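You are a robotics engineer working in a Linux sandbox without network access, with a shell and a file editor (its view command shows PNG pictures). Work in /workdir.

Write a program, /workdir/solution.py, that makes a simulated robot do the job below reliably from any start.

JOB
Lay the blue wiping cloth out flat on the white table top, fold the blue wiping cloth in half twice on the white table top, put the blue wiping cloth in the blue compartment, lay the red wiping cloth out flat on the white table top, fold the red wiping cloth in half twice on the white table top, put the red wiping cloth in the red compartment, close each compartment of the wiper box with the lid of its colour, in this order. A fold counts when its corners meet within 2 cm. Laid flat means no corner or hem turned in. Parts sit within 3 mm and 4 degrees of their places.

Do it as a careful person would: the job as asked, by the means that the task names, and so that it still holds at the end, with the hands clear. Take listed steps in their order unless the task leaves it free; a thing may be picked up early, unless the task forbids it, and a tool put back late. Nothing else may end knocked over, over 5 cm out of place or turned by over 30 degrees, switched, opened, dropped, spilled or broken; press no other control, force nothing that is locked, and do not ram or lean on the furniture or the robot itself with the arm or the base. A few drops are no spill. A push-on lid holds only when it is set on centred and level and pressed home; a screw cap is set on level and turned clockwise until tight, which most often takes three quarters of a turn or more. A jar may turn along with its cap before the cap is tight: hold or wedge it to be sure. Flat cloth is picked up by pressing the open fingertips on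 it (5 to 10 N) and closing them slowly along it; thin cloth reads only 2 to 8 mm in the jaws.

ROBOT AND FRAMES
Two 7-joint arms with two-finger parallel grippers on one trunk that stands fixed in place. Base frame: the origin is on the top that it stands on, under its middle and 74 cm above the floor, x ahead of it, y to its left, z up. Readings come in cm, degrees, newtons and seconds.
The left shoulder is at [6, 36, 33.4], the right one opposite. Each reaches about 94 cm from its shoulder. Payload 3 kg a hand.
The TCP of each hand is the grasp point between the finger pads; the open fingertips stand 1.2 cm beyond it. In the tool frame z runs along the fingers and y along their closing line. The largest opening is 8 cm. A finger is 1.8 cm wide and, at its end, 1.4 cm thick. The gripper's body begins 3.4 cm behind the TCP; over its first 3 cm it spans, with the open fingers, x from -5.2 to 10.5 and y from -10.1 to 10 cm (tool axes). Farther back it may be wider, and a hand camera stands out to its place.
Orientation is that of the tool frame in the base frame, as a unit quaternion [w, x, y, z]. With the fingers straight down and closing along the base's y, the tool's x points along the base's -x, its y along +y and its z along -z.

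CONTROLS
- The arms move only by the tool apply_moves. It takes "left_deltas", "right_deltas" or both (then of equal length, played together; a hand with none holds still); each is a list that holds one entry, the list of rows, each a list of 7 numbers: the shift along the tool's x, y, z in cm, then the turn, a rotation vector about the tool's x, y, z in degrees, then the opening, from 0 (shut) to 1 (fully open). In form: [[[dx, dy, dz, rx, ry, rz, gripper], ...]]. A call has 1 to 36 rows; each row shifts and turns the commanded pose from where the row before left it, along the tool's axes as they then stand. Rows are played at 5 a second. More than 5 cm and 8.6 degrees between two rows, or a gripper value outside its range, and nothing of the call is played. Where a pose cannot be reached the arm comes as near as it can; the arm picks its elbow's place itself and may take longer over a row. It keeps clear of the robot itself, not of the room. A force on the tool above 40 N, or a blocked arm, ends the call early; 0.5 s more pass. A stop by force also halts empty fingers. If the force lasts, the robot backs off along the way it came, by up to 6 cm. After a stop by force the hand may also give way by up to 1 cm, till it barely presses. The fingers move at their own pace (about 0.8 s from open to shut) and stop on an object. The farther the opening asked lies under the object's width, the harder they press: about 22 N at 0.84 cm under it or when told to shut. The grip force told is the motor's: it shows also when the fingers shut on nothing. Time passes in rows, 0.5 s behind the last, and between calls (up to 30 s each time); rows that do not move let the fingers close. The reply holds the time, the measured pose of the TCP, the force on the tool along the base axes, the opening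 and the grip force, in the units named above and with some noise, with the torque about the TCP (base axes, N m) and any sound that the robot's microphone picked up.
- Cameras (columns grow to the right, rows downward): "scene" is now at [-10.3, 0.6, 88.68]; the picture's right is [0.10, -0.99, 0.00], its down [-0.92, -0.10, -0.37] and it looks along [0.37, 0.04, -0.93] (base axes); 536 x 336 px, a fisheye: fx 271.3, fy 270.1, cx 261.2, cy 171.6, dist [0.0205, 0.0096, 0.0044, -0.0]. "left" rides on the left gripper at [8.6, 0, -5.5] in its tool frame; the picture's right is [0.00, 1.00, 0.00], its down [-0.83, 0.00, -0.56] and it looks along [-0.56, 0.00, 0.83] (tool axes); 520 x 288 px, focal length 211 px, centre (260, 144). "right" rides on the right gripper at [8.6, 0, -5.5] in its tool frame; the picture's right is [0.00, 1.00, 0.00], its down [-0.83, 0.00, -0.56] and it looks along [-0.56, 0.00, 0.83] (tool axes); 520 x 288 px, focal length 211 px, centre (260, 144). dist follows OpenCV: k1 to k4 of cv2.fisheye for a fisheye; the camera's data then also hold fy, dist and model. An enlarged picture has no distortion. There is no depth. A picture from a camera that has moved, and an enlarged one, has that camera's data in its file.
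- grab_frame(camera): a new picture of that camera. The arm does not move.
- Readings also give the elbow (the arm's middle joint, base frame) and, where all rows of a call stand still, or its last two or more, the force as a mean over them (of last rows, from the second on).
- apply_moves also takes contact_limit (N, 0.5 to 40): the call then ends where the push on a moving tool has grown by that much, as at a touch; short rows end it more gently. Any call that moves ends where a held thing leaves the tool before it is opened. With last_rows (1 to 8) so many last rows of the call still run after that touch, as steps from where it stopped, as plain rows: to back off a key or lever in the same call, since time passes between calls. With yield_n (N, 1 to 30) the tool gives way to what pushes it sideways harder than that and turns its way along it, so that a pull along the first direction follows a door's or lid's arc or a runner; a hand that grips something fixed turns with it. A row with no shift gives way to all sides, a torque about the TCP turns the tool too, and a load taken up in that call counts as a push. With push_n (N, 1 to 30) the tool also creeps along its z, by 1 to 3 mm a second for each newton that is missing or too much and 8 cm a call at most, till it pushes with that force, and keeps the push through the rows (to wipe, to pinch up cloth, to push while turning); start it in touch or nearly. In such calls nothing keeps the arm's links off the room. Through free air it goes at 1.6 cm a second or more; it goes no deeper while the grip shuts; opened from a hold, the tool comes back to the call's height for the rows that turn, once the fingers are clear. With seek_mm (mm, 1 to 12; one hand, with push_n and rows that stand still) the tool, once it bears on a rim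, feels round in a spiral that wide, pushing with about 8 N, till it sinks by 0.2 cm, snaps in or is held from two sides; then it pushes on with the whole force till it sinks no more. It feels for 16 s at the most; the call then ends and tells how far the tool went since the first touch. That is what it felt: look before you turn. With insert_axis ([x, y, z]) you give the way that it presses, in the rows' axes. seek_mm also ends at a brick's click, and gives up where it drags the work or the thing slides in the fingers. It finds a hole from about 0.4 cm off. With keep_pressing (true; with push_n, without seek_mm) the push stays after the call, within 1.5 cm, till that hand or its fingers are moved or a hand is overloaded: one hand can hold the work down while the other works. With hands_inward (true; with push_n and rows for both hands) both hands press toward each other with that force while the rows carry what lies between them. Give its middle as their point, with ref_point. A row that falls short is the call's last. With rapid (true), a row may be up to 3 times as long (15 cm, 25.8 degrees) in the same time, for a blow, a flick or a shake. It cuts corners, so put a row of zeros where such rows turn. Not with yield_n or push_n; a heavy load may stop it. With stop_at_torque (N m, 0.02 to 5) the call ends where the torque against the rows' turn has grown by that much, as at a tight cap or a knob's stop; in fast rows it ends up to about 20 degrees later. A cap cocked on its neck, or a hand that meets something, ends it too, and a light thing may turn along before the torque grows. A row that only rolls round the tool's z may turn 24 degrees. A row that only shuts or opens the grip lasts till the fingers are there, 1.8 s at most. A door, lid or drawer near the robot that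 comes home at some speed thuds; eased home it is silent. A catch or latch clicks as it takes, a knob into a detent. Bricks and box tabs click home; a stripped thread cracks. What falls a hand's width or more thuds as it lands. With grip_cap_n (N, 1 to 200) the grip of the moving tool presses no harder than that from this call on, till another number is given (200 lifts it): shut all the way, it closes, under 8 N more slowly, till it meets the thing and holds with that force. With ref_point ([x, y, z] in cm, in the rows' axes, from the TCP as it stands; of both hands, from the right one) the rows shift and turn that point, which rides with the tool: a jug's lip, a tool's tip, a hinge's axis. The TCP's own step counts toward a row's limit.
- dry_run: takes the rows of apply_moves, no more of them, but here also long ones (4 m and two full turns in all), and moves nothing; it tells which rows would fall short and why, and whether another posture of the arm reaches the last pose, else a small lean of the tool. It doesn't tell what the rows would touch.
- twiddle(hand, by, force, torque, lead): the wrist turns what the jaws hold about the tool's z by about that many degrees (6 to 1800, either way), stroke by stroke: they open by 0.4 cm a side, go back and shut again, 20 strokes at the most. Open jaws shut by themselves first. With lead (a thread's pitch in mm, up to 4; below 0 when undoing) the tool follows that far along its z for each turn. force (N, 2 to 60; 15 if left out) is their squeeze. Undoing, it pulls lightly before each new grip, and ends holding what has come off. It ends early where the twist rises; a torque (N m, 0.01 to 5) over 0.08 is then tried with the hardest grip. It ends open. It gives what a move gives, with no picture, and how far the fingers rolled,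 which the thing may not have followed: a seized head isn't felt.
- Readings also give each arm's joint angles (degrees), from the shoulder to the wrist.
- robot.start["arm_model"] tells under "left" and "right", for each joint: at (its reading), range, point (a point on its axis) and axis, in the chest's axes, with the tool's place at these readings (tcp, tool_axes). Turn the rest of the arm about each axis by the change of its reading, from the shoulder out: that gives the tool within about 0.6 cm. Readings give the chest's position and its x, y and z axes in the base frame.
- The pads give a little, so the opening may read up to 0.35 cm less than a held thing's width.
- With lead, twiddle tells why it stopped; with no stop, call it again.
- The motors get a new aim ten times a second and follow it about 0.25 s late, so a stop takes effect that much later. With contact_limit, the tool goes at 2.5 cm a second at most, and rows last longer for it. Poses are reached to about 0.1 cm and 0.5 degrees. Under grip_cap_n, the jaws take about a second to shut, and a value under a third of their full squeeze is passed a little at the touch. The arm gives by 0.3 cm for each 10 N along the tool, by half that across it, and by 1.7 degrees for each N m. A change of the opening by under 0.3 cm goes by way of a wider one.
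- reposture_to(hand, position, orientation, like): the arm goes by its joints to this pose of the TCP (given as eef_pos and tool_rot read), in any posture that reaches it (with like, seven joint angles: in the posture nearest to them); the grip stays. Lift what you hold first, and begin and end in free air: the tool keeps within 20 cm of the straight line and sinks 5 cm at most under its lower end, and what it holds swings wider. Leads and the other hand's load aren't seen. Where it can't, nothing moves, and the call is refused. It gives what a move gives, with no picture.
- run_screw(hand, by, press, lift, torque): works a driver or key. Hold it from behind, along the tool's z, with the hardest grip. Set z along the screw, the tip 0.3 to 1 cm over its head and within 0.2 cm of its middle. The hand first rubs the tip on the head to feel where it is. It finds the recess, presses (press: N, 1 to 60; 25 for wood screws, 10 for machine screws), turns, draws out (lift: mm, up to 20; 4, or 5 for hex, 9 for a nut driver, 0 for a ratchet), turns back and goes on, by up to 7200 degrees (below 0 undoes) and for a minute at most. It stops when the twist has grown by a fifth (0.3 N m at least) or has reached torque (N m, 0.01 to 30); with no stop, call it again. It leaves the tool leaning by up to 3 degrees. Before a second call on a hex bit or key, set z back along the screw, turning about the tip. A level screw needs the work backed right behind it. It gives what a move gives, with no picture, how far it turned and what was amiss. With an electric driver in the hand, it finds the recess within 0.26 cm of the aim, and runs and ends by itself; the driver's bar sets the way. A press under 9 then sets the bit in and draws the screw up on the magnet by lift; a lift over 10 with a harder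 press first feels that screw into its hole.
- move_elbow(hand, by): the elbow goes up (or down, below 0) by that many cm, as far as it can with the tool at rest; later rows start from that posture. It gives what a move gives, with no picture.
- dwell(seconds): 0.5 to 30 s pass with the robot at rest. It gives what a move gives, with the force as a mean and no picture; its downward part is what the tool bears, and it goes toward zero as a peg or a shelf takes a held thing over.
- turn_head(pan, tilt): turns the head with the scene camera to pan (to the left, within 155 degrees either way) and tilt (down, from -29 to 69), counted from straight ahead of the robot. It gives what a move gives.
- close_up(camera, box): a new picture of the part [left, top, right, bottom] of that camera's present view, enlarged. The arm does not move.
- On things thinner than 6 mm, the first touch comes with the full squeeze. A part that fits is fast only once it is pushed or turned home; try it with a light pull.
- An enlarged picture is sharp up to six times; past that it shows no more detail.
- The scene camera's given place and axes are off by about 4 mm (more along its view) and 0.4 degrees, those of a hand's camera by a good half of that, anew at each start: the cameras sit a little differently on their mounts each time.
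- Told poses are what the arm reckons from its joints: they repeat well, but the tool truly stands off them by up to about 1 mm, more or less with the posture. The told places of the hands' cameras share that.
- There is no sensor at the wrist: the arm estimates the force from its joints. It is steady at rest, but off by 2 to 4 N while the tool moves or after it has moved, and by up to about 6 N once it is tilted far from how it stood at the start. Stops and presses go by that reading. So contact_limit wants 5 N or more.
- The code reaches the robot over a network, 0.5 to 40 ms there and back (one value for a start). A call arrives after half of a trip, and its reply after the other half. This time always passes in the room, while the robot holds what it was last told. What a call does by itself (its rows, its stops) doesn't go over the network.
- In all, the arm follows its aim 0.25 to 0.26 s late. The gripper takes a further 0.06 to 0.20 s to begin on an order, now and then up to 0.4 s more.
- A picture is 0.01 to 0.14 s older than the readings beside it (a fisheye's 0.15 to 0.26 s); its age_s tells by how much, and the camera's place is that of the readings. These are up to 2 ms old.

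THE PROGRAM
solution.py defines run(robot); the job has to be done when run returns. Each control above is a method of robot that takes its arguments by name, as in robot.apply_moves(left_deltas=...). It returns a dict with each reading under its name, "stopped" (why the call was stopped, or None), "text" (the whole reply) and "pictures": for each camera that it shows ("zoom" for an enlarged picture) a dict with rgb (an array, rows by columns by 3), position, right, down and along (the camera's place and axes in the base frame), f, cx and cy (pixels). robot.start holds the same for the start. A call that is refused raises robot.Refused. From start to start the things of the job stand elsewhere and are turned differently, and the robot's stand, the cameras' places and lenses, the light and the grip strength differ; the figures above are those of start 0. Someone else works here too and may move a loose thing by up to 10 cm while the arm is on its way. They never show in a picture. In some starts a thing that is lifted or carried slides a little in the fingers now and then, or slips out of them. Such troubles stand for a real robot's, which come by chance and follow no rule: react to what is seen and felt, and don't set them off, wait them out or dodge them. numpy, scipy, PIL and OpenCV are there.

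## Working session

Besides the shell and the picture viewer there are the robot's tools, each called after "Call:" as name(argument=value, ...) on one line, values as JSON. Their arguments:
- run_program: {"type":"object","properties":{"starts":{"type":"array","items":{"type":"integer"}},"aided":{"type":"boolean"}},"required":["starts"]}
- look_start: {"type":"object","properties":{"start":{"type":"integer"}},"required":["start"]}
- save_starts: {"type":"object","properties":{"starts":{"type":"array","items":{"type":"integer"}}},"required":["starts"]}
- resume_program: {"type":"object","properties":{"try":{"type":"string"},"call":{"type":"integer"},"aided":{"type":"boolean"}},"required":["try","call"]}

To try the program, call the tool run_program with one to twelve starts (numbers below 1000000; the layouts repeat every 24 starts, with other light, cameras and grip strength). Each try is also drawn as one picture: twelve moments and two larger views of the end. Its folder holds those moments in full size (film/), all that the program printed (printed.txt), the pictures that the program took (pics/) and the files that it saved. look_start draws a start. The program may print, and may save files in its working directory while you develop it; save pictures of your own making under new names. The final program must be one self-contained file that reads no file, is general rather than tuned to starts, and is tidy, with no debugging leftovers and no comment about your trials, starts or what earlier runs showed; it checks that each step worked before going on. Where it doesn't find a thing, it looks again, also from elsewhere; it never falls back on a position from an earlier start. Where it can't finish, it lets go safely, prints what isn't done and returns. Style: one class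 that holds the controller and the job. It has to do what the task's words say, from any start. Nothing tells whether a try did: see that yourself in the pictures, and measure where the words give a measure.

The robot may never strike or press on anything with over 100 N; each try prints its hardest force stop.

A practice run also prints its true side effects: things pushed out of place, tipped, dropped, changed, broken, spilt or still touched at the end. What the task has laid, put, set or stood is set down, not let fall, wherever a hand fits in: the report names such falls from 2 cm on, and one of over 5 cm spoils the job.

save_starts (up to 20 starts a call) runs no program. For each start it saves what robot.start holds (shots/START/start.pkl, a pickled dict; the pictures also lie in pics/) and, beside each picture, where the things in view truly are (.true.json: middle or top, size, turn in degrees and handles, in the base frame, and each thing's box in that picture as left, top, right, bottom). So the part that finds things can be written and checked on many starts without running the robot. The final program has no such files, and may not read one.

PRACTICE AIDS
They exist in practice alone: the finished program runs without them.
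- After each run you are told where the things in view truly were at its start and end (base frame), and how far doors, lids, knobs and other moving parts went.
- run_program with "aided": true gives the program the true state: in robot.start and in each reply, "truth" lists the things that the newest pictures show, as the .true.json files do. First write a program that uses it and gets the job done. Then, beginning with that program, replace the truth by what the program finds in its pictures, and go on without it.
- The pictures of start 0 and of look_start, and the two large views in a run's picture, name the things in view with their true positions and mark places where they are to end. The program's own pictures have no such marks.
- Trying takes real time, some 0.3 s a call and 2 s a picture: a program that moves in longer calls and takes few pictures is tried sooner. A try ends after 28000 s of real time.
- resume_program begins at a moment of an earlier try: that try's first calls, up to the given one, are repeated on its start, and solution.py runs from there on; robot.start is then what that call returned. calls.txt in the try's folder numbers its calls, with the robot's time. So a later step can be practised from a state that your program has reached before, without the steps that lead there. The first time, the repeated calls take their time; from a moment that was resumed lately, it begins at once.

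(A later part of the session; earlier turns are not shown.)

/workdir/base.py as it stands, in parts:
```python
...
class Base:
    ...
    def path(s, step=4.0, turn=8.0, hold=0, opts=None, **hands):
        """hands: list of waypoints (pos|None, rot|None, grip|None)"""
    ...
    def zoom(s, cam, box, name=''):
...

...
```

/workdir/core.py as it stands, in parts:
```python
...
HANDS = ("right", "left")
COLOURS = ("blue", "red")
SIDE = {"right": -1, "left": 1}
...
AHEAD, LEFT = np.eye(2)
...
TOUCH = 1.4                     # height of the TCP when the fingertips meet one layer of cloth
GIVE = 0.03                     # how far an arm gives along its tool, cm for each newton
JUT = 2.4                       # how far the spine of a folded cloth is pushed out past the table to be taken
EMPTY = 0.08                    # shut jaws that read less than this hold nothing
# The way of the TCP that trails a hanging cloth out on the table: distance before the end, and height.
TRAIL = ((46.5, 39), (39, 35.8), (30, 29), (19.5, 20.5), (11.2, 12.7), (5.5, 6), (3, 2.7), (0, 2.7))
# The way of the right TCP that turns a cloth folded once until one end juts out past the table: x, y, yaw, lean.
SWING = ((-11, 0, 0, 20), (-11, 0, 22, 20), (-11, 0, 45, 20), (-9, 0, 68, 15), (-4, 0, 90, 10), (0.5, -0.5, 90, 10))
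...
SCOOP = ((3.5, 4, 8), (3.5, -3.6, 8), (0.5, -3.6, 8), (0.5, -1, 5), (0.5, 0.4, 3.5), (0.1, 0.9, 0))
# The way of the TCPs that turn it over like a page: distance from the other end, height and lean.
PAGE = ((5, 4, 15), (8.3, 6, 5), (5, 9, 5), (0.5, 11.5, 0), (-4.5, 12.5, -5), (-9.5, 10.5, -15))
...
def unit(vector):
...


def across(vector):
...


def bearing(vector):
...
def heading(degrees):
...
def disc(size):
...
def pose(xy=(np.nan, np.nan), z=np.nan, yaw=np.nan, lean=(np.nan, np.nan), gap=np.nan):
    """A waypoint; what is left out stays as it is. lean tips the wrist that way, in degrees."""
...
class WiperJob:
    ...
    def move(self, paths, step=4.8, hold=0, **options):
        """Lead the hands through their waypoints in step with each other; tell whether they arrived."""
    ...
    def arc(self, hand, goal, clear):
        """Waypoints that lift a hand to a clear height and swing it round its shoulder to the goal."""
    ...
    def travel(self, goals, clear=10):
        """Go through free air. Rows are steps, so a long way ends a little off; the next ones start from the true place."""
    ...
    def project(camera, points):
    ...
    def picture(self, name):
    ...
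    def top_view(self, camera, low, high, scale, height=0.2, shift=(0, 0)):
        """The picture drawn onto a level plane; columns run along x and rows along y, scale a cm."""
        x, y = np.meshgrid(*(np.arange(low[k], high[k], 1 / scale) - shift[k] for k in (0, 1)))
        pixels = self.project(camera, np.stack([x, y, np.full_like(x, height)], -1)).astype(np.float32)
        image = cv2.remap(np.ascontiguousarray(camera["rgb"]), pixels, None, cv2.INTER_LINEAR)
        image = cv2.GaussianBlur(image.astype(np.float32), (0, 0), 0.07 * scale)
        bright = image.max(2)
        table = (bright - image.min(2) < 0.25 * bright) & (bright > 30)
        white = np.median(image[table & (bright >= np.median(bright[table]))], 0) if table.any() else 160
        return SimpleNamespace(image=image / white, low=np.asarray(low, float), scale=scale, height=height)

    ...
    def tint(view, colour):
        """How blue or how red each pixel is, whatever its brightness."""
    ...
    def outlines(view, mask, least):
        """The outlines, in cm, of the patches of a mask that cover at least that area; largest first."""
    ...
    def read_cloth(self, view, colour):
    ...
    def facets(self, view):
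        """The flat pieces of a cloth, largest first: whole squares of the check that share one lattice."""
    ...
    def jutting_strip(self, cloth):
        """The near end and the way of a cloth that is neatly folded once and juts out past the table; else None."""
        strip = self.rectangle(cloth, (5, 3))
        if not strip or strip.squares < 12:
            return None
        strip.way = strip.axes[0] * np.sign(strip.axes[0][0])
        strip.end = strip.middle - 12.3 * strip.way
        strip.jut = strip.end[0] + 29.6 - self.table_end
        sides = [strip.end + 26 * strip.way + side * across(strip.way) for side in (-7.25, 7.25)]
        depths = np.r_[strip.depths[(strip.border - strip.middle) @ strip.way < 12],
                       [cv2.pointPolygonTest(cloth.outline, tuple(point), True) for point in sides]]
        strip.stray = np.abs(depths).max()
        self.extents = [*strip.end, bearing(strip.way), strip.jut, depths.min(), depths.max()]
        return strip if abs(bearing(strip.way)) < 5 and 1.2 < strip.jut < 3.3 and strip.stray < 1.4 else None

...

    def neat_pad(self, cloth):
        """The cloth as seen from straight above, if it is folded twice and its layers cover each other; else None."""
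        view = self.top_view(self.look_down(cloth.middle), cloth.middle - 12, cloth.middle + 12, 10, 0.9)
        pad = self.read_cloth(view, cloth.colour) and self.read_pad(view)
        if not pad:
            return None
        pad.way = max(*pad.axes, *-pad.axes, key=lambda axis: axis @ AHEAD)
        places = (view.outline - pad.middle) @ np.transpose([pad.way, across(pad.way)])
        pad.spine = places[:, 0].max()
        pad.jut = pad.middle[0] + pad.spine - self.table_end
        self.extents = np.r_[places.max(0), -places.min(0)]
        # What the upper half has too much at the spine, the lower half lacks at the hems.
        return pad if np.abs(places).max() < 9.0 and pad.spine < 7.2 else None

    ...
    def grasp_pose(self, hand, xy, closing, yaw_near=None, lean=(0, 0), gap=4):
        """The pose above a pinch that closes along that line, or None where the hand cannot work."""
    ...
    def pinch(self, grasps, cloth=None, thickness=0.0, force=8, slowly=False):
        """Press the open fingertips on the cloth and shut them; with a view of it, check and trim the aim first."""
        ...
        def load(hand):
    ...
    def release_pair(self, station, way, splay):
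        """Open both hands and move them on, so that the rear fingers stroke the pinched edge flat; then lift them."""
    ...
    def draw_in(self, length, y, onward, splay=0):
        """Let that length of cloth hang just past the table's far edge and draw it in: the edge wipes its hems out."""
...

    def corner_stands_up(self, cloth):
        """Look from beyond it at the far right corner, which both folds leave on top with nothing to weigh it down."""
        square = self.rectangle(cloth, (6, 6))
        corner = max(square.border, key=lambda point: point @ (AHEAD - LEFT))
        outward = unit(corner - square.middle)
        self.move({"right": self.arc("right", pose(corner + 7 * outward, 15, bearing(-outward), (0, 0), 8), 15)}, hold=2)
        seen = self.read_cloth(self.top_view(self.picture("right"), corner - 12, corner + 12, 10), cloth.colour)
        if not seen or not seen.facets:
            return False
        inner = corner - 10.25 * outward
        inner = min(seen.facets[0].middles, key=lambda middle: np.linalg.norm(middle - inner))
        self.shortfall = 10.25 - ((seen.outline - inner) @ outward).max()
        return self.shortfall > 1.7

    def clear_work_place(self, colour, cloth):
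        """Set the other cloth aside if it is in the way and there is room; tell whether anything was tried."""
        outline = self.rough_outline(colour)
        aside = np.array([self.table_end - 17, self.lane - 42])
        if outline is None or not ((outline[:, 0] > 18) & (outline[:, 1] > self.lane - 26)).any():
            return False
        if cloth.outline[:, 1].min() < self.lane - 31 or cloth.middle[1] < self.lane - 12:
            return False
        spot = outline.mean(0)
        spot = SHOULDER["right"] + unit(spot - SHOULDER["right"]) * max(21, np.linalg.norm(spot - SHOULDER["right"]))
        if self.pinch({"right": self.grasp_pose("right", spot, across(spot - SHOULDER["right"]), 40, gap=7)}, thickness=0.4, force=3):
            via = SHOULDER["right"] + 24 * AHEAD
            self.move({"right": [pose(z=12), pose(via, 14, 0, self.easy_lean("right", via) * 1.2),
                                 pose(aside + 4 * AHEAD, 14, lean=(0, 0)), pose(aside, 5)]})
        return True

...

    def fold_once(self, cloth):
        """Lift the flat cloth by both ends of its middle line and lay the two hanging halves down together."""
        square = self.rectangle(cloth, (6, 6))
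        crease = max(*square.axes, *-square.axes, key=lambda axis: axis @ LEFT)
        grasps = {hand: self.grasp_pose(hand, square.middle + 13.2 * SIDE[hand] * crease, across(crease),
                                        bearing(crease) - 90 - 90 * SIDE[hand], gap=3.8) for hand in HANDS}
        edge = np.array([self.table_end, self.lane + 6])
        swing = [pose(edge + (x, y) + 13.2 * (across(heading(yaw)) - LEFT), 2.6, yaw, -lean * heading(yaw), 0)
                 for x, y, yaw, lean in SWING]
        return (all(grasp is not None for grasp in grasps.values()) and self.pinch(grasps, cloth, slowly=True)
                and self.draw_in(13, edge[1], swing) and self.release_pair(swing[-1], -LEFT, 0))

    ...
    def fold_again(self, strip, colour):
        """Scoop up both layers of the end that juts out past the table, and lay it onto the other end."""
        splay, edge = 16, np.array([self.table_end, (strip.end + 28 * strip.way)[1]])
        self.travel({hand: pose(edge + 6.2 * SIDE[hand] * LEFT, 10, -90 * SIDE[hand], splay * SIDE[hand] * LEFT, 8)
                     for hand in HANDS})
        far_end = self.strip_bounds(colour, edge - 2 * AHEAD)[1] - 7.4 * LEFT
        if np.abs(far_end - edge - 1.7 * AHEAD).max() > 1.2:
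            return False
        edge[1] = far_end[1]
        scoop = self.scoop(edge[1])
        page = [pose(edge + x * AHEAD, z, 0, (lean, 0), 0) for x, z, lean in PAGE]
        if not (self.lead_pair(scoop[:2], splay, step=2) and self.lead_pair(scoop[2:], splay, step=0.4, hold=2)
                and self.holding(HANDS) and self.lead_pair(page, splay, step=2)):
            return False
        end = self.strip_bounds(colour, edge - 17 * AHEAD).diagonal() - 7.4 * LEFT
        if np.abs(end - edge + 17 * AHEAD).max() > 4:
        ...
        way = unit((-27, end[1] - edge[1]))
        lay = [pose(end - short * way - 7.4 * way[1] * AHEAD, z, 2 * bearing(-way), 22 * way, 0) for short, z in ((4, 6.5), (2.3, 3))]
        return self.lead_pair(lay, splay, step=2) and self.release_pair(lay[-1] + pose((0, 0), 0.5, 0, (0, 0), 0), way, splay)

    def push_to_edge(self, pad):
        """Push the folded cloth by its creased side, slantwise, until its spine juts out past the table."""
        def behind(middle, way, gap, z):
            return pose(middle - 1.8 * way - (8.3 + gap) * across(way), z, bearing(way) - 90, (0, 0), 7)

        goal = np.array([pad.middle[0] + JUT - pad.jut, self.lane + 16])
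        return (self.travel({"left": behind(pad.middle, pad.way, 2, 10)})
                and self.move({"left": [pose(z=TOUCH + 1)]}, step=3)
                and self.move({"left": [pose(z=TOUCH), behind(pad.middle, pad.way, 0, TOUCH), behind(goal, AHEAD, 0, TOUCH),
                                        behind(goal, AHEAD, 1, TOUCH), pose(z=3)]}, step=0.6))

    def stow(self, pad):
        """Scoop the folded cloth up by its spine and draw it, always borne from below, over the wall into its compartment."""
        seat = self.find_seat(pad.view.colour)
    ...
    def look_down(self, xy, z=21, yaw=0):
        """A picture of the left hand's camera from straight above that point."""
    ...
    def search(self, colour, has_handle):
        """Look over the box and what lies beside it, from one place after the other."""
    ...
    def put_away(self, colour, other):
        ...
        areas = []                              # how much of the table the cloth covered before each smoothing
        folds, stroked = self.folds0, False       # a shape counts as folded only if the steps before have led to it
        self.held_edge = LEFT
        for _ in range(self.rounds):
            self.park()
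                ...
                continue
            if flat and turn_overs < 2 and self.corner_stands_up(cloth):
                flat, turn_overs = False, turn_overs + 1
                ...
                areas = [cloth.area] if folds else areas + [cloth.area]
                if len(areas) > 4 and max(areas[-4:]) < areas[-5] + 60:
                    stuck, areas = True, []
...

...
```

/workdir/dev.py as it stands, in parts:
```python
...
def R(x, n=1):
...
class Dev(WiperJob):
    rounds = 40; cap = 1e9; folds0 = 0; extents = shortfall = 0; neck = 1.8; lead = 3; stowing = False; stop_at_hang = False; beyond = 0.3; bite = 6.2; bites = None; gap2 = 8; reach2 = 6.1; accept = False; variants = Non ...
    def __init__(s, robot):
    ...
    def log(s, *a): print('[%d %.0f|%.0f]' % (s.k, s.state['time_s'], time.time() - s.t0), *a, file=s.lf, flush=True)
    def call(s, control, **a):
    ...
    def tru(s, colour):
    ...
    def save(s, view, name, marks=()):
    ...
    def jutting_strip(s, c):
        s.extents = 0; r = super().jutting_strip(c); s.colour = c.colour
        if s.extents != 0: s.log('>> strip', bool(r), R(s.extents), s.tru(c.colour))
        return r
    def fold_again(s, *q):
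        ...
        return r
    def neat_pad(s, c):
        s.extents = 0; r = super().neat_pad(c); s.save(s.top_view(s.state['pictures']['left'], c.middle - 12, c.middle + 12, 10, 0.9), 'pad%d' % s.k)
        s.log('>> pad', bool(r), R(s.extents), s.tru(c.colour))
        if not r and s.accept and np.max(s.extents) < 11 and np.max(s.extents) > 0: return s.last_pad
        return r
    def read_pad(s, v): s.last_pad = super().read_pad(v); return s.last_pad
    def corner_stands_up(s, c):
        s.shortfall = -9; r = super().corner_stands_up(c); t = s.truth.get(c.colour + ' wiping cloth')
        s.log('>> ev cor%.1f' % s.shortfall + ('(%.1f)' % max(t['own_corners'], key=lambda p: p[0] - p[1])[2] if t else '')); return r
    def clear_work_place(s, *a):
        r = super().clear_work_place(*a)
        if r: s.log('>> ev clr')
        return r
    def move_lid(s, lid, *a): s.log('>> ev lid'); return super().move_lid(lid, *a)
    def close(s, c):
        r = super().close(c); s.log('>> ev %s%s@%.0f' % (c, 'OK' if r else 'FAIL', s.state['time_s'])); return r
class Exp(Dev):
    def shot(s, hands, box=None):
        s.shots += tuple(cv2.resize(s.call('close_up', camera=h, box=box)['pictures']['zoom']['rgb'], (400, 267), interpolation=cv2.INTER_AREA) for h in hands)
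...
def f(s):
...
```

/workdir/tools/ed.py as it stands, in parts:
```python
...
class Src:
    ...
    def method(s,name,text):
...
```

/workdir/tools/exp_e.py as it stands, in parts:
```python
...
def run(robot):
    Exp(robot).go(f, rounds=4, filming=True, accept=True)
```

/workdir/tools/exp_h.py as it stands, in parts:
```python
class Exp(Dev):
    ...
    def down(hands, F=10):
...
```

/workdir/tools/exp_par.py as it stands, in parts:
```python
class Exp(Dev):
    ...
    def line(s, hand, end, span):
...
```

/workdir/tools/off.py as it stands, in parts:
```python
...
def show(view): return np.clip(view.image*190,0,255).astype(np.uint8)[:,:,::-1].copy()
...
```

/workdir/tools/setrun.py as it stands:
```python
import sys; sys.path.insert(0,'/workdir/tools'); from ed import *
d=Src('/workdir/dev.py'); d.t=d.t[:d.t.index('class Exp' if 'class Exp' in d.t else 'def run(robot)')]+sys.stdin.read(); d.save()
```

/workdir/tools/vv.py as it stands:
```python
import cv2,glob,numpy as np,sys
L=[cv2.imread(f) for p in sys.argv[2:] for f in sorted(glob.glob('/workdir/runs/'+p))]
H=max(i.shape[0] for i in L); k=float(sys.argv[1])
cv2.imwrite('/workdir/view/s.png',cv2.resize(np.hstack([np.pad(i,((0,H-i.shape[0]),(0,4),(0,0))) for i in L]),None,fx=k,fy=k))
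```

```bash
cd /workdir && cat > /tmp/e1.py <<'EOF'
import sys; sys.path.insert(0,'/workdir/tools'); from ed import *
c=Src()
c.rep("# The way of the TCPs that turn it over like a page: distance from the other end, height and lean.",
      "# The way of the TCPs that turn it over like a page: distance past the table, height and lean.")
c.rep("EMPTY = 0.08                    # shut jaws that read less than this hold nothing\n",
      "EMPTY = 0.08                    # shut jaws that read less than this hold nothing\nROUNDS = 45                     # steps that are tried on one cloth before it is given up\n")
c.rep("        return SimpleNamespace(image=image / white, low=np.asarray(low, float), scale=scale, height=height)",
      "        return SimpleNamespace(image=image / white, low=np.asarray(low, float), scale=scale, height=height,\n                               eye=np.asarray(camera[\"position\"]))")
c.rep("""        self.extents = [*strip.end, bearing(strip.way), strip.jut, depths.min(), depths.max()]
""","")
c.method('neat_pad','''
    def view_corner(self, hand, corner, outward, colour):
        """The cloth as a hand's camera sees it from beyond that corner: whatever stands up seems to lie farther in."""
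        self.move({hand: self.arc(hand, pose(corner + 7 * outward, 15, bearing(-outward), (0, 0), 8), 15)}, hold=2)
        return self.read_cloth(self.top_view(self.picture(hand), corner - 12, corner + 12, 10), colour)

    def corner_shortfall(self, cloth):
        """How much the far right corner of a flat cloth curls up. Both folds leave it on top, with nothing to weigh it down."""
        square = self.rectangle(cloth, (6, 6))
        corner = max(square.border, key=lambda point: point @ (AHEAD - LEFT))
        outward = unit(corner - square.middle)
        seen = self.view_corner("right", corner, outward, cloth.colour)
        if not seen or not seen.facets:
            return 0
        inner = min(seen.facets[0].middles, key=lambda middle: np.linalg.norm(middle - corner + 10.25 * outward))
        return 10.25 - ((seen.outline - inner) @ outward).max()

    def corner_gap(self, pad):
        """The step from the bottom corner of a folded cloth to the top one, whose height follows from two views."""
        outward = unit(across(pad.way) - pad.way)
        slanted = self.view_corner("left", pad.middle + 10.3 * outward, outward, pad.view.colour)
        feet, slopes = [], []
        for view in (pad.view, slanted):
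            squares = self.outlines(view, view.plain, 4) if view else []
            if not squares:
                return np.full(3, np.inf)
            square = min(squares, key=lambda line: np.linalg.norm(line.mean(0) - pad.middle - 6.5 * outward))
            tip = square[np.argmax(square @ outward)] + 0.6 * outward
            slopes.append((view.eye[:2] - tip) / (view.eye[2] - view.height))
            feet.append(tip - view.height * slopes[-1])
        height = (feet[0] - feet[1]) @ outward / ((slopes[1] - slopes[0]) @ outward)
        return np.r_[feet[1] + height * slopes[1] - slanted.outline[np.argmax(slanted.outline @ outward)], height - 0.2]

    def neat_pad(self, cloth):
        """Where the cloth lies if it is folded twice, to a clean square whose corners meet; else None."""
        view = self.top_view(self.look_down(cloth.middle), cloth.middle - 12, cloth.middle + 12, 10, 0.9)
        pad = self.read_cloth(view, cloth.colour) and self.read_pad(view)
        if not pad:
            return None
        pad.way = max(*pad.axes, *-pad.axes, key=lambda axis: axis @ AHEAD)
        places = (view.outline - pad.middle) @ np.transpose([pad.way, across(pad.way)])
        spine = places[:, 0].max()      # what the upper half has too much here, the lower half lacks at the hems
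        pad.jut = pad.middle[0] + spine - self.table_end
        clean = spine < 7.35 and np.abs(places).max() < 8.8 and view.area > 0.89 * np.ptp(places, axis=0).prod()
        return pad if clean and np.linalg.norm(self.corner_gap(pad)) < 1.9 else None
''')
c.method('corner_stands_up','')
c.method('fold_once','''
    def crease_grasps(self, cloth):
        """Pinches for both hands on the ends of the flat cloth's middle line; None if there is no room for them."""
        square = self.rectangle(cloth, (6, 6))
        crease = max(*square.axes, *-square.axes, key=lambda axis: axis @ LEFT)
        grasps = {hand: self.grasp_pose(hand, square.middle + 13.2 * SIDE[hand] * crease, across(crease),
                                        bearing(crease) - 90 - 90 * SIDE[hand], gap=3.8) for hand in HANDS}
        return grasps if all(grasp is not None for grasp in grasps.values()) else None

    def fold_once(self, cloth):
        """Lift the flat cloth by its middle line, lay both halves down together and swing one end out past the table."""
        edge = np.array([self.table_end, self.lane + 6])
        swing = [pose(edge + (x, y) + 13.2 * (across(heading(yaw)) - LEFT), 2.6, yaw, -lean * heading(yaw), 0)
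                 for x, y, yaw, lean in SWING]
        return (self.pinch(self.crease_grasps(cloth), cloth, slowly=True)
                and self.draw_in(13, edge[1], swing) and self.release_pair(swing[-1], -LEFT, 0))
''')
c.rep("((4, 6.5), (2.3, 3))","((4, 6.5), (2.15, 3))")
c.method('push_to_edge','''
    def push_to_edge(self, pad):
        """Push the folded cloth by its creased side, slantwise, until its spine juts out past the table."""
        def behind(middle, way, gap, z=SKIM):
            return pose(middle - 1.5 * way - (8.3 + gap) * across(way), z, bearing(way) - 90, (0, 0), 5)

        goal = pad.middle + (JUT - pad.jut) * np.array([1, 2.8])
        goal[1] = min(goal[1], self.box_side - 9)
        return (goal[1] > pad.middle[1] + 2 and self.travel({"left": behind(pad.middle, pad.way, 2, 10)})
                and self.travel({"left": pose(z=SKIM + 1)}, clear=0)
                and self.move({"left": [pose(z=SKIM), behind(pad.middle, pad.way, 0), behind(goal, AHEAD, 0),
                                        behind(goal, AHEAD, 1), pose(z=3)]}, step=0.6))
''')
c.rep("GIVE = 0.03 ","SKIM = 1.25                     # and when they just clear the bare table\nGIVE = 0.03 ")
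c.rep("folds, stroked = self.folds0, False       #","folds, stroked = 0, False               #")
c.rep("range(self.rounds)","range(ROUNDS)")
c.rep("""            if flat and turn_overs < 2 and self.corner_stands_up(cloth):""","""            flat = flat and self.crease_grasps(cloth)
            if flat and turn_overs < 2 and self.corner_shortfall(cloth) > 1.6:""")
c.rep("""                if len(areas) > 4 and""","""                if len(areas) > 1 and 650 < areas[-1] < areas[-2] + 15:
                    self.held_edge = np.zeros(2)        # a hem that is turned in falls open only if it hangs lowest
                if len(areas) > 4 and""")
c.save()
d=Src('/workdir/dev.py')
d.rep("    rounds = 40; cap = 1e9; folds0 = 0; extents = shortfall = 0; neck = 1.8; lead = 3; stowing = False; stop_at_hang = False; beyond = 0.3; bite = 6.2; bites = None; gap2 = 8; reach2 = 6.1; accept = False; variants = None",
      "    cap = 1e9; extents = 0; stowing = False; accept = False; variants = None")
d.rep("""        s.extents = 0; r = super().jutting_strip(c); s.colour = c.colour
        if s.extents != 0: s.log('>> strip', bool(r), R(s.extents), s.tru(c.colour))
        return r""","""        r = super().jutting_strip(c); s.colour = c.colour; q = s.last_rect
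        if hasattr(q, 'jut'): s.log('>> strip', bool(r), R([*q.end, bearing(q.way), q.jut, q.stray]), s.tru(c.colour))
        return r
    def rectangle(s, *a): s.last_rect = super().rectangle(*a); return s.last_rect""")
a=d.t.index("    def neat_pad"); b=d.t.index("    def clear_work_place")
d.t=d.t[:a]+'''    def neat_pad(s, c):
        s.last_pad = s.gap = None; r = super().neat_pad(c); p = s.last_pad; e = 0
        if p:
            if s.gap is None: s.corner_gap(p)
            pl = (p.view.outline - p.middle) @ np.transpose([p.way, across(p.way)]); e = np.r_[pl.max(0), -pl.min(0), 100 * p.view.area / np.ptp(pl, axis=0).prod(), bearing(p.way), p.jut]
            s.save(p.view, 'pad%d' % s.k); e = np.r_[e, s.gap, np.linalg.norm(s.gap)]
        s.log('>> pad', bool(r), R(e), s.tru(c.colour))
        return p if s.accept and p and np.max(e[:4]) < 10 else r
    def corner_gap(s, p): s.gap = super().corner_gap(p); return s.gap
    def view_corner(s, *a):
        r = super().view_corner(*a)
        if r: s.save(r, 'cor%d' % s.k)
        return r
    def read_pad(s, v): s.last_pad = super().read_pad(v); return s.last_pad
    def corner_shortfall(s, c):
        r = super().corner_shortfall(c); t = s.truth.get(c.colour + ' wiping cloth')
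        s.log('>> ev cor%.1f' % r + ('(%.1f)' % max(t['own_corners'], key=lambda p: p[0] - p[1])[2] if t else '')); return r
'''+d.t[b:]
d.save()
EOF
python3 /tmp/e1.py && sed -i 's/Exp(robot).go(f, rounds=4, filming=True, accept=True)/Exp(robot).go(f, cap=330, filming=False, accept=True)/' tools/exp_e.py && python3 tools/setrun.py < tools/exp_e.py && grep -n "extents" core.py
```

```text
846:        self.extents = [np.percentile(np.abs((white - pad.middle) @ pad.axes.T), 99.95), np.abs((corners - seat.middle) @ walls).max()]
847:        return self.extents[0] < 9.3 and self.extents[1] < OPENING / 2 + 1.3
```

Call:
resume_program(try="040_start3", call=81, aided=true)

```text
start 3: the program ran to its end; ended at 300 s after 65 calls; force stops 0; side effects: none; picture: runs/093_start3/film.png
truly, at the start (base frame, cm): blue wiping cloth middle [48.5, -15.3, 1.8], its own corners [[47.1, -16.9, 0.1], [41.3, -9.3, 3.0], [44.9, -18.1, 5.2], [58.4, -21.1, 0.1]], 25% lying open; white table top top [19.5, 11.0, 0.0], turned 90.0 degrees; blue compartment top [48.3, 39.0, 0.4], turned 90.0 degrees; red wiping cloth middle [22.5, -16.7, 1.5], its own corners [[23.2, -27.4, 0.1], [26.2, -18.1, 0.1], [31.3, -6.5, 0.1], [14.7, -11.4, 0.1]], 32% lying open; red compartment top [28.7, 39.0, 0.4], turned 90.0 degrees; blue lid middle [14.7, 65.6, 1.8], turned 129.0 degrees; red lid middle [48.7, 61.6, 1.8], turned 94.0 degrees
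truly, at the end (base frame, cm): blue wiping cloth middle [47.7, 37.8, 0.8], its own corners [[41.4, 30.4, 1.0], [41.4, 30.1, 0.7], [41.2, 30.1, 0.6], [41.0, 30.6, 0.5]], 26% lying open; white table top top [19.5, 11.0, 0.0], turned 90.0 degrees; blue compartment top [48.3, 39.0, 0.4], turned 90.0 degrees; red wiping cloth middle [47.6, -47.1, 2.2], its own corners [[45.8, -52.2, 0.1], [52.6, -44.9, 0.1], [56.3, -51.2, 0.5], [48.3, -45.9, 0.2]], 19% lying open; red compartment top [28.7, 39.0, 0.4], turned 90.0 degrees; blue lid middle [14.7, 65.6, 1.8], turned 129.0 degrees; red lid middle [48.7, 61.6, 1.8], turned 94.0 degrees; wiper box middle [38.5, 39.0, 2.5], turned 90.0 degrees
```

```bash
cd /workdir && grep ">" runs/093*/log.txt | cut -c1-210 | grep -v survey; python3 tools/vv.py 1.5 '093*/v*cor*' '093*/v*pad*' '093*/v*box*'
```

```text
[4 174|6] >> see v01 area 820 [36] (6, 6) lack 0.9 exc 0.0 open 0.99 top 1.5 pair 29.6 all 41.5 [[27.8,-13.8,0.3],[57.0,-14.0,0.4],[57.0,15.7,0.1],[27.4,14.6,0.1]]
[6 177|10] >> ev cor0.5(0.4)
[6 177|10] >> fold1
[8 181|16] > shift right [0.62,0.54] 1.00
[9 181|17] > shift left [0.1,0.74] 1.00
[9 181|17] > line 0.02
[9 181|17] > line -0.10
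[15 190|49] >> pinch True r [42,-13,90] w0.24 l [42,13,-90] w0.24
[24 213|126] >> see v03 area 409 [15] open 0.51 top 0.7 pair 1.2 all 29.7 [[63.7,3.3,-0.7],[63.8,3.4,0.5],[34.1,3.3,0.4],[34.3,3.3,0.3]]
[24 213|126] >> strip True [33.8,-3.8,0.3,1.5,0.5] open 0.51 top 0.7 pair 1.2 all 29.7 [[63.7,3.3,-0.7],[63.8,3.4,0.5],[34.1,3.3,0.4],[34.3,3.3,0.3]]
[24 213|126] >> fold2
[26 217|133] >> corner [[53.9,-1.62],[63.3,3.58]] [59.9,-3.6] open 0.51 top 0.7 pair 1.2 all 29.7 [[63.7,3.3,-0.7],[63.8,3.4,0.5],[34.1,3.3,0.4],[34.3,3.3,0.3]]
[28 225|154] >> held 0.27 0.3 open 0.50 top 2.6 pair 0.3 all 28.8 [[63.2,3.2,2.4],[63.2,3.1,2.5],[34.5,3.4,0.4],[34.8,3.4,0.3]]
[29 229|181] >> held 0.27 0.3 open 0.27 top 11.4 pair 0.3 all 13.5 [[52.1,3.1,11.4],[52.0,3.0,11.2],[44.3,3.3,0.4],[44.6,3.3,0.3]]
[30 229|182] >> corner [[44.6,-1.82],[50.8,3.18]] [44.9,-3.8] open 0.27 top 11.4 pair 0.3 all 13.5 [[52.1,3.1,11.4],[52.0,3.0,11.2],[44.3,3.3,0.4],[44.6,3.3,0.3]]
[31 230|190] >> held 0.27 0.3 open 0.26 top 4.0 pair 0.4 all 4.0 [[46.2,2.7,3.9],[46.2,2.6,3.7],[44.3,3.3,0.5],[44.6,3.3,0.3]]
[36 239|208] >> see v04 area 203 [9] (3, 3) lack 1.0 exc 1.1 open 0.27 top 1.5 pair 0.3 all 0.6 [[44.7,3.1,0.6],[44.5,3.0,0.4],[44.3,3.3,0.2],[44.5,3.3,0.1]]
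[40 247|217] >> pad True [6.8,7.2,7.2,7.2,96.0,1.7,-2.7,-0.8,0.5,0.6,1.1] open 0.27 top 1.5 pair 0.3 all 0.6 [[44.7,3.1,0.6],[44.5,3.0,0.4],[44.3,3.3,0.2],[44.5,3.3,0.1]]
[48 265|256] >> see v07 area 199 [6] open 0.25 top 1.4 pair 0.5 all 0.7 [[49.4,17.0,0.7],[49.1,16.8,0.4],[48.9,17.2,0.2],[49.2,17.2,0.1]]
[52 272|264] >> pad True [6.8,7.2,7.2,7.2,95.2,2.2,2.0,-0.7,0.7,0.5,1.2] open 0.25 top 1.4 pair 0.5 all 0.7 [[49.4,17.0,0.7],[49.1,16.8,0.4],[48.9,17.2,0.2],[49.2,17.2,0.1]]
[54 274|267] >> seat [48.26,38.78,-0.03,18.33] wiper box [38.5,39.0,2.5] yaw 90.0 tilt 0
[57 284|288] >> stow True 0.48 open 0.25 top 2.8 pair 0.3 all 0.6 [[49.8,16.9,0.6],[49.6,16.8,0.4],[49.4,17.1,0.2],[49.6,17.1,0.1]]
[60 295|350] >> stow True 0.45 open 0.21 top 4.7 pair 0.5 all 0.8 [[41.5,30.1,0.9],[41.4,30.1,0.8],[41.2,30.1,0.6],[41.0,30.6,0.5]]
[62 297|358] >> stow True 3.06 open 0.26 top 1.9 pair 0.5 all 0.7 [[41.4,30.4,1.0],[41.4,30.1,0.7],[41.2,30.1,0.6],[41.0,30.6,0.5]]
[65 300|361] >> seat [48.26,38.78,0.09,18.31] wiper box [38.5,39.0,2.5] yaw 90.0 tilt 0
[65 300|361] >> inbox True [7.6,8.6] open 0.26 top 1.9 pair 0.5 all 0.7 [[41.4,30.4,1.0],[41.4,30.1,0.7],[41.2,30.1,0.6],[41.0,30.6,0.5]]
```

View /workdir/view/s.png

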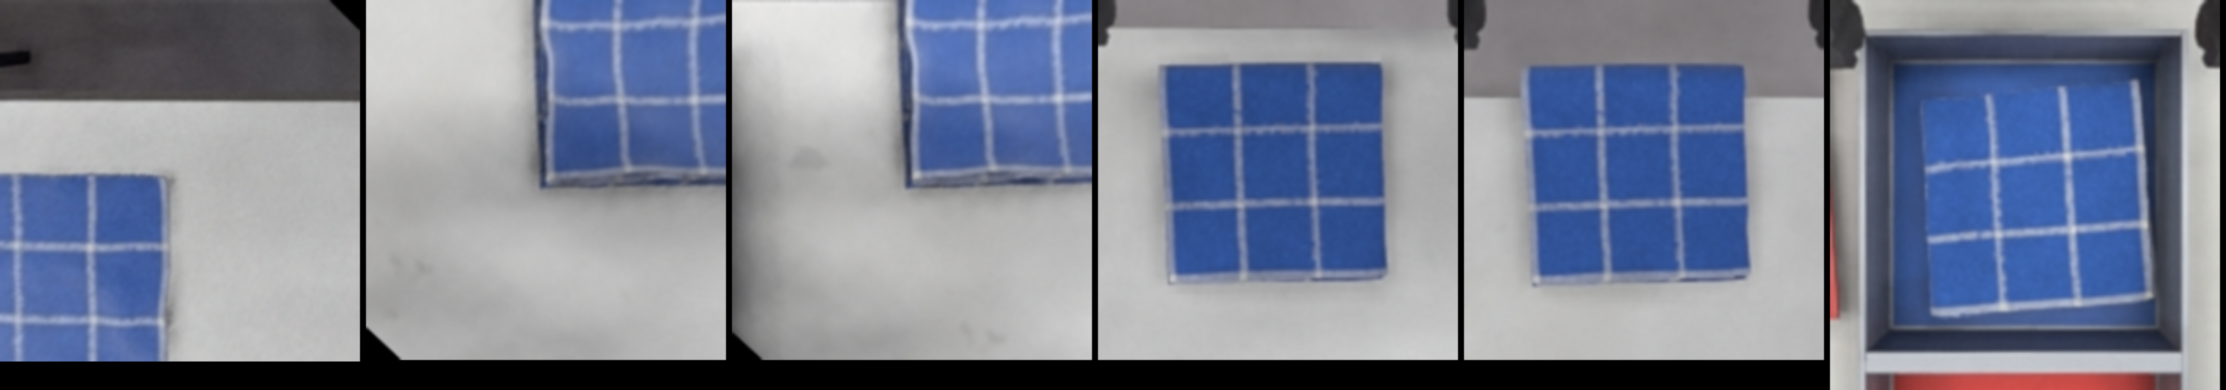

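```bash
cd /workdir && cat tools/off.py | head -40; ls runs/093_start3/pics; sed -n '115,135p' runs/093_start3/calls.txt | cut -c1-100
```

```text
import sys; sys.path.insert(0,'/workdir')
import json, importlib, core
from core import *
def load(f):
    c=json.load(open(f[:-4]+'.json')); c={k:(np.array(v) if isinstance(v,list) else v) for k,v in c.items()}
    c['rgb']=cv2.imread(f)[:,:,::-1].copy(); return c
J=WiperJob.__new__(WiperJob); J.scene_shift=np.zeros(2); J.table_end=62; J.chance=np.random.default_rng(0); J.seats={c:SimpleNamespace(middle=np.array([x,39.]),angle=0.) for c,x in zip(COLOURS,(48.3,28.7))}
def show(view): return np.clip(view.image*190,0,255).astype(np.uint8)[:,:,::-1].copy()
def up(im): return np.ascontiguousarray(im.transpose(1,0,2)[::-1,::-1])
import glob
def cloth_at(run,n,colour='blue'):
    """n-th close-up (1-based) of a run"""
    f=sorted(glob.glob(f'/workdir/runs/{run}/pics/*_zoom.png'),key=lambda f:int(f.split('/')[-1].split('_')[0]))[n-1]
    return J.read_cloth(J.top_view(load(f),(15,-35),(66,27),10),colour)
105_zoom.json
105_zoom.png
107_scene.json
107_scene.png
108_scene.json
108_scene.png
109_zoom.json
109_zoom.png
111_right.json
111_right.png
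113_right.json
113_right.png
114_left.json
114_left.png
131_scene.json
131_scene.png
132_zoom.json
132_zoom.png
134_left.json
134_left.png
139_left.json
139_left.png
145_scene.json
145_scene.png
146_zoom.json
146_zoom.png
148_left.json
148_left.png
150_left.json
150_left.png
158_scene.json
158_scene.png
159_zoom.json
159_zoom.png
161_left.json
161_left.png
163_left.json
163_left.png
165_left.json
165_left.png
170_zoom.json
170_zoom.png
174_zoom.json
174_zoom.png
176_zoom.json
176_zoom.png
178_left.json
178_left.png
115 238.8 s apply_moves
116 238.8 s grab_frame
117 238.9 s close_up
118 244.0 s apply_moves
119 244.0 s grab_frame
120 246.8 s apply_moves
121 246.8 s grab_frame
122 248.9 s apply_moves
123 250.0 s apply_moves
124 257.7 s apply_moves
125 258.4 s apply_moves
126 263.0 s apply_moves
127 264.6 s reposture_to
128 264.6 s grab_frame
129 264.6 s close_up
130 268.8 s apply_moves
131 268.8 s grab_frame
132 271.5 s apply_moves
133 271.5 s grab_frame
134 274.2 s apply_moves
135 274.2 s grab_frame
```

```bash
cd /workdir && cat > /tmp/t1.py <<'EOF'
import sys; sys.path.insert(0,'/workdir/tools'); from off import *
out=[]
for n,h,c in ((148,.9,(44.5,3.3)),(150,.2,(44.5,3.3)),(161,.9,(49,17)),(163,.2,(49,17))):
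    c=np.array(c); v=J.read_cloth(J.top_view(load(f'runs/093_start3/pics/{n}_left.png'),c-12,c+12,10,h),'blue')
    im=cv2.resize(show(v),None,fx=4,fy=4,interpolation=cv2.INTER_CUBIC)
    for m,col in ((v.plain,(0,255,0)),(v.mask,(0,0,255))):
        for k in cv2.findContours(m,cv2.RETR_LIST,cv2.CHAIN_APPROX_NONE)[0]: cv2.polylines(im,[k*4+2],True,col,1)
    out.append(up(im[200:600,360:760]))
cv2.imwrite('view/s.png',np.hstack(out))
EOF
python3 /tmp/t1.py
```

```text
(no output)
```

View /workdir/view/s.png

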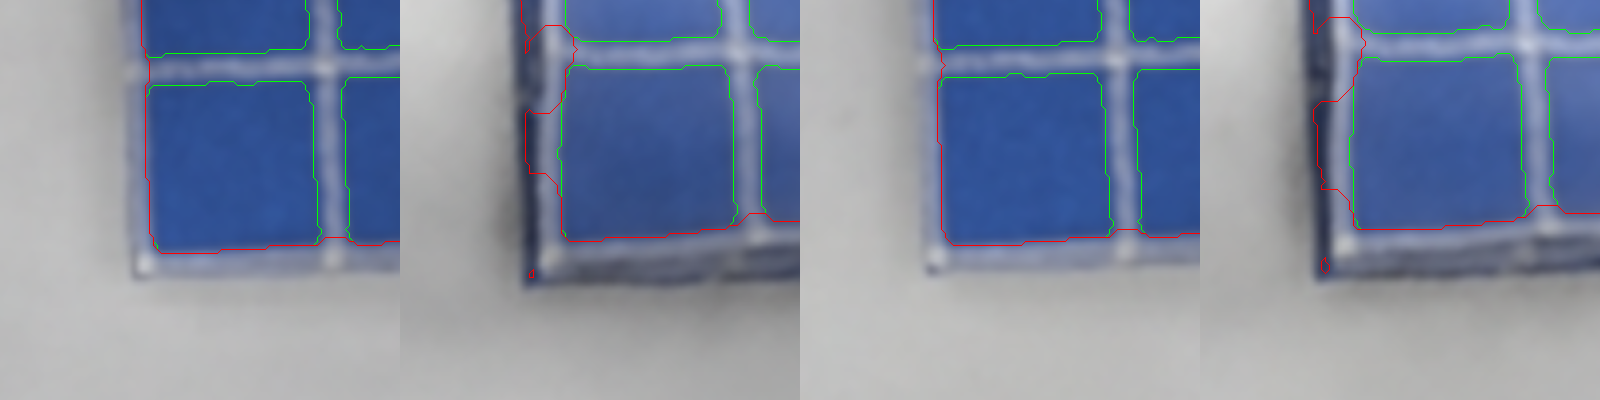

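```bash
cd /workdir && cat > tools/padpics.py <<'EOF'
import sys; sys.path.insert(0,'/workdir/tools'); from off import *
import re
def pads(run):
    """yield (dir, log line, truth corners, [pictures of the left hand just before])"""
    for d in sorted(glob.glob(f'/workdir/runs/{run}_*')):
        fs=sorted(glob.glob(d+'/pics/*_left.json'),key=lambda f:int(f.split('/')[-1].split('_')[0]))
        cams=[(f,json.load(open(f))) for f in fs]
        yield d,cams,[l for l in open(d+'/log.txt') if '>> pad' in l]
if __name__=='__main__':
    d,cams,L=next(pads('091')); print(cams[0][1]); print(len(cams))
EOF
python3 tools/padpics.py; cat runs/091_start3012/calls.txt | grep -c grab_frame; ls runs/091_start3012/pics/*.png | wc -l
```

```text
{'position': [6.49, 76.93, 34.11], 'right': [-0.0004, 1.0, -0.0002], 'down': [0.8262, 0.0004, 0.5633], 'along': [0.5633, 0.0, -0.8262], 'f': 211.1, 'cx': 260.0, 'cy': 144.0, 'age_s': 0.027}
40
67
87
```

```bash
cd /workdir && cat > tools/padpics.py <<'EOF'
import sys; sys.path.insert(0,'/workdir/tools'); from off import *
import re
def pics(d):
    fs=[f for f in sorted(glob.glob(d+'/pics/*.png'),key=lambda f:int(f.split('/')[-1].split('_')[0])) if '/000_' not in f]
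    ks=[int(l.split()[0]) for l in open(d+'/calls.txt') if l.split()[-1] in('grab_frame','close_up')]
    assert len(ks)==len(fs),(d,len(ks),len(fs))
    return dict(zip(ks,fs))
def events(run,key):
    for d in sorted(glob.glob(f'/workdir/runs/{run}_*')):
        P=pics(d)
        for l in open(d+'/log.txt'):
            if key in l:
                m=re.search(r'all \S+ (\[\[.*\]\])',l); k=int(l.split()[0][1:])
                yield d,k,P,l,np.array(json.loads(m[1])) if m else None
def grid(ims,n):
    ims=ims+[ims[0]*0]*(-len(ims)%n); cv2.imwrite('/workdir/view/s.png',np.vstack([np.hstack(ims[i:i+n]) for i in range(0,len(ims),n)]))
EOF
cat > /tmp/t2.py <<'EOF'
import sys; sys.path.insert(0,'/workdir/tools'); from padpics import *
out=[]; last=(0,0)
for d,k,P,l,c in events('091','>> pad'):
    prev=last; last=(d,k)
    if prev[0]==d and k-prev[1]<30: continue
    cam=load(P[k]); m=c[:,:2].mean(0)+(7,-7)
    v=J.top_view(cam,m-10,m+9.99,10,.9); col=max(COLOURS,key=lambda q:J.tint(v,q).mean()); J.read_cloth(v,col)
    sil=cv2.morphologyEx((J.tint(v,col)>0.07).astype(np.uint8),cv2.MORPH_CLOSE,disc(7))
    im=cv2.resize(show(v),None,fx=1.5,fy=1.5,interpolation=cv2.INTER_CUBIC)
    for q in cv2.findContours(sil,cv2.RETR_LIST,cv2.CHAIN_APPROX_NONE)[0]: cv2.polylines(im,[(q*1.5+.5).astype(np.int32)],True,(0,255,0),1)
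    im=up(im); cv2.putText(im,d[-4:],(5,15),0,.5,(0,0,0)); out.append(im)
grid(out,7)
EOF
python3 /tmp/t2.py
```

```text
(no output)
```

View /workdir/view/s.png

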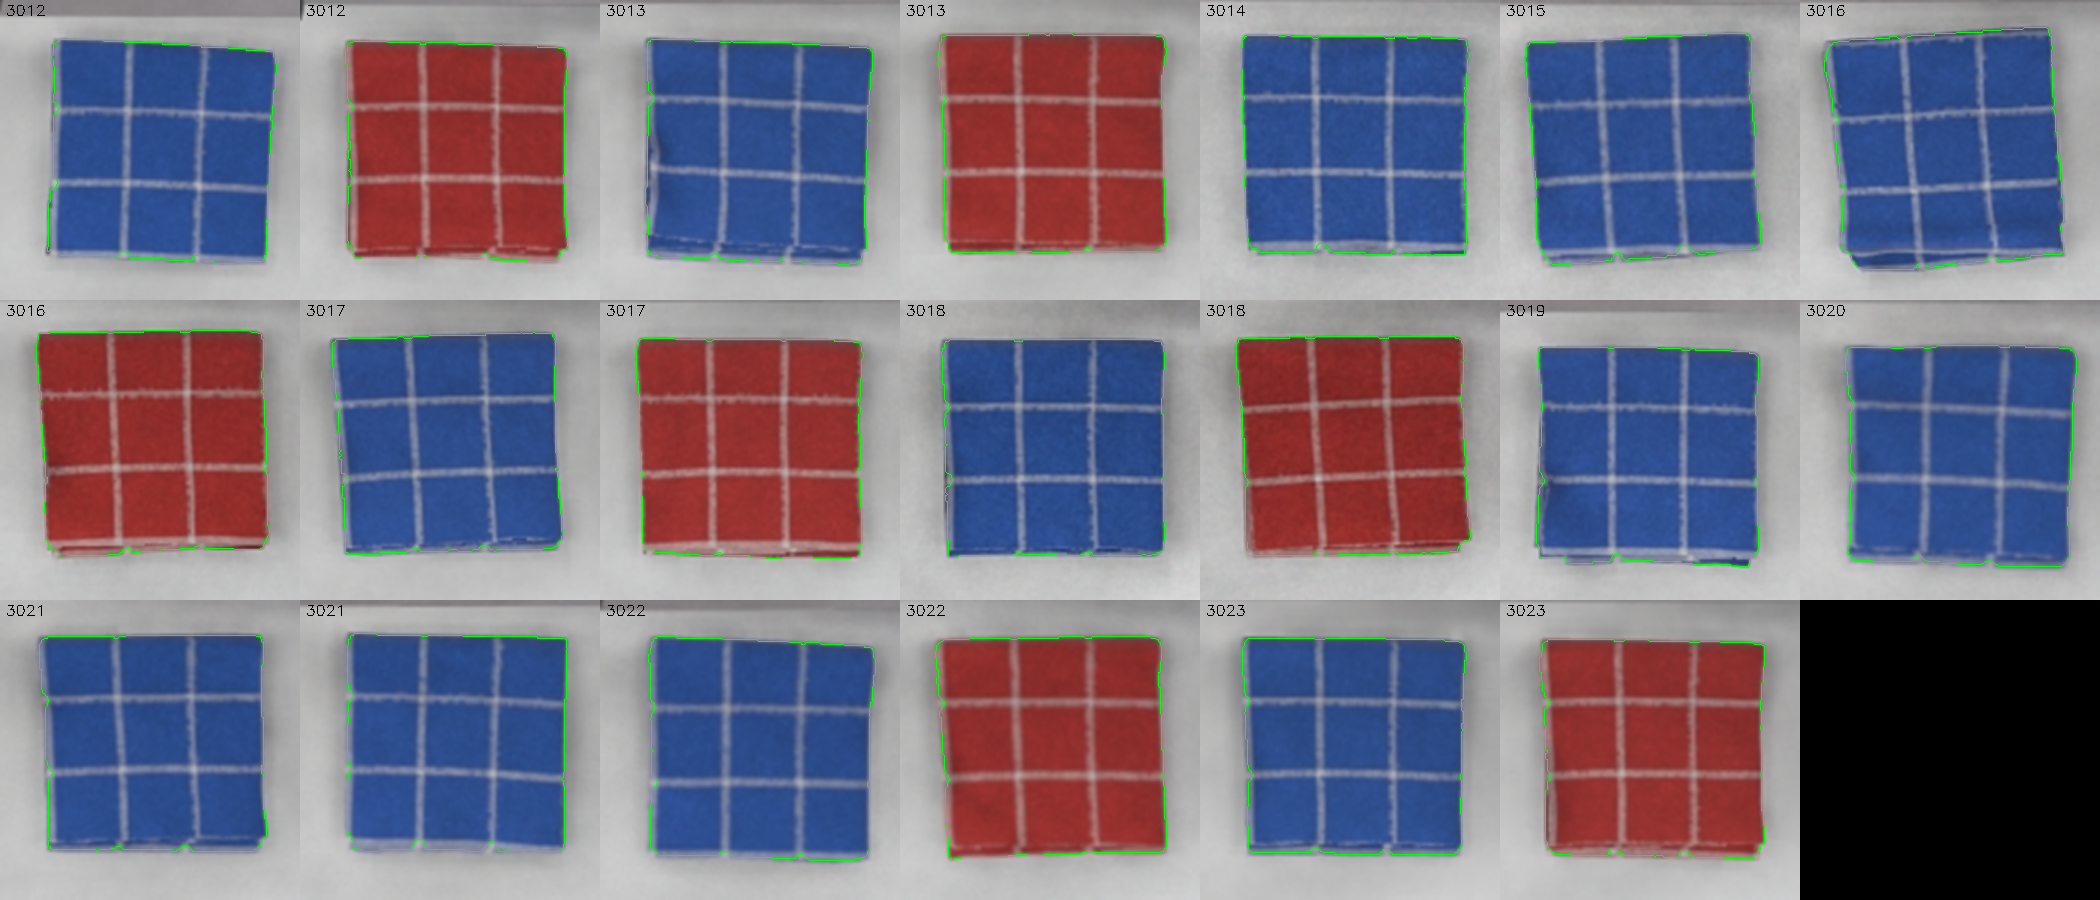

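```bash
cd /workdir && cat > /tmp/e2.py <<'EOF'
import sys; sys.path.insert(0,'/workdir/tools'); from ed import *
d=Src('/workdir/dev.py')
d.rep("""    def corner_gap(s, p): s.gap = super().corner_gap(p); return s.gap
""","""    def zoom(s, xy):
        u, v = s.project(s.state['pictures']['left'], [*xy, 0.5]); v = min(v, 288 - 45)
        s.call('close_up', camera='left', box=[int(u - 60), int(v - 45), int(u + 60), int(v + 45)])
    def corner_gap(s, p):
        c = p.middle + 8 * unit(across(p.way) - p.way); s.zoom(c); s.gap = super().corner_gap(p); s.zoom(c); return s.gap
""")
d.save()
EOF
python3 /tmp/e2.py && echo "def run(robot): Dev(robot).go(cap=800, accept=True)" | python3 tools/setrun.py
```

```text
(no output)
```

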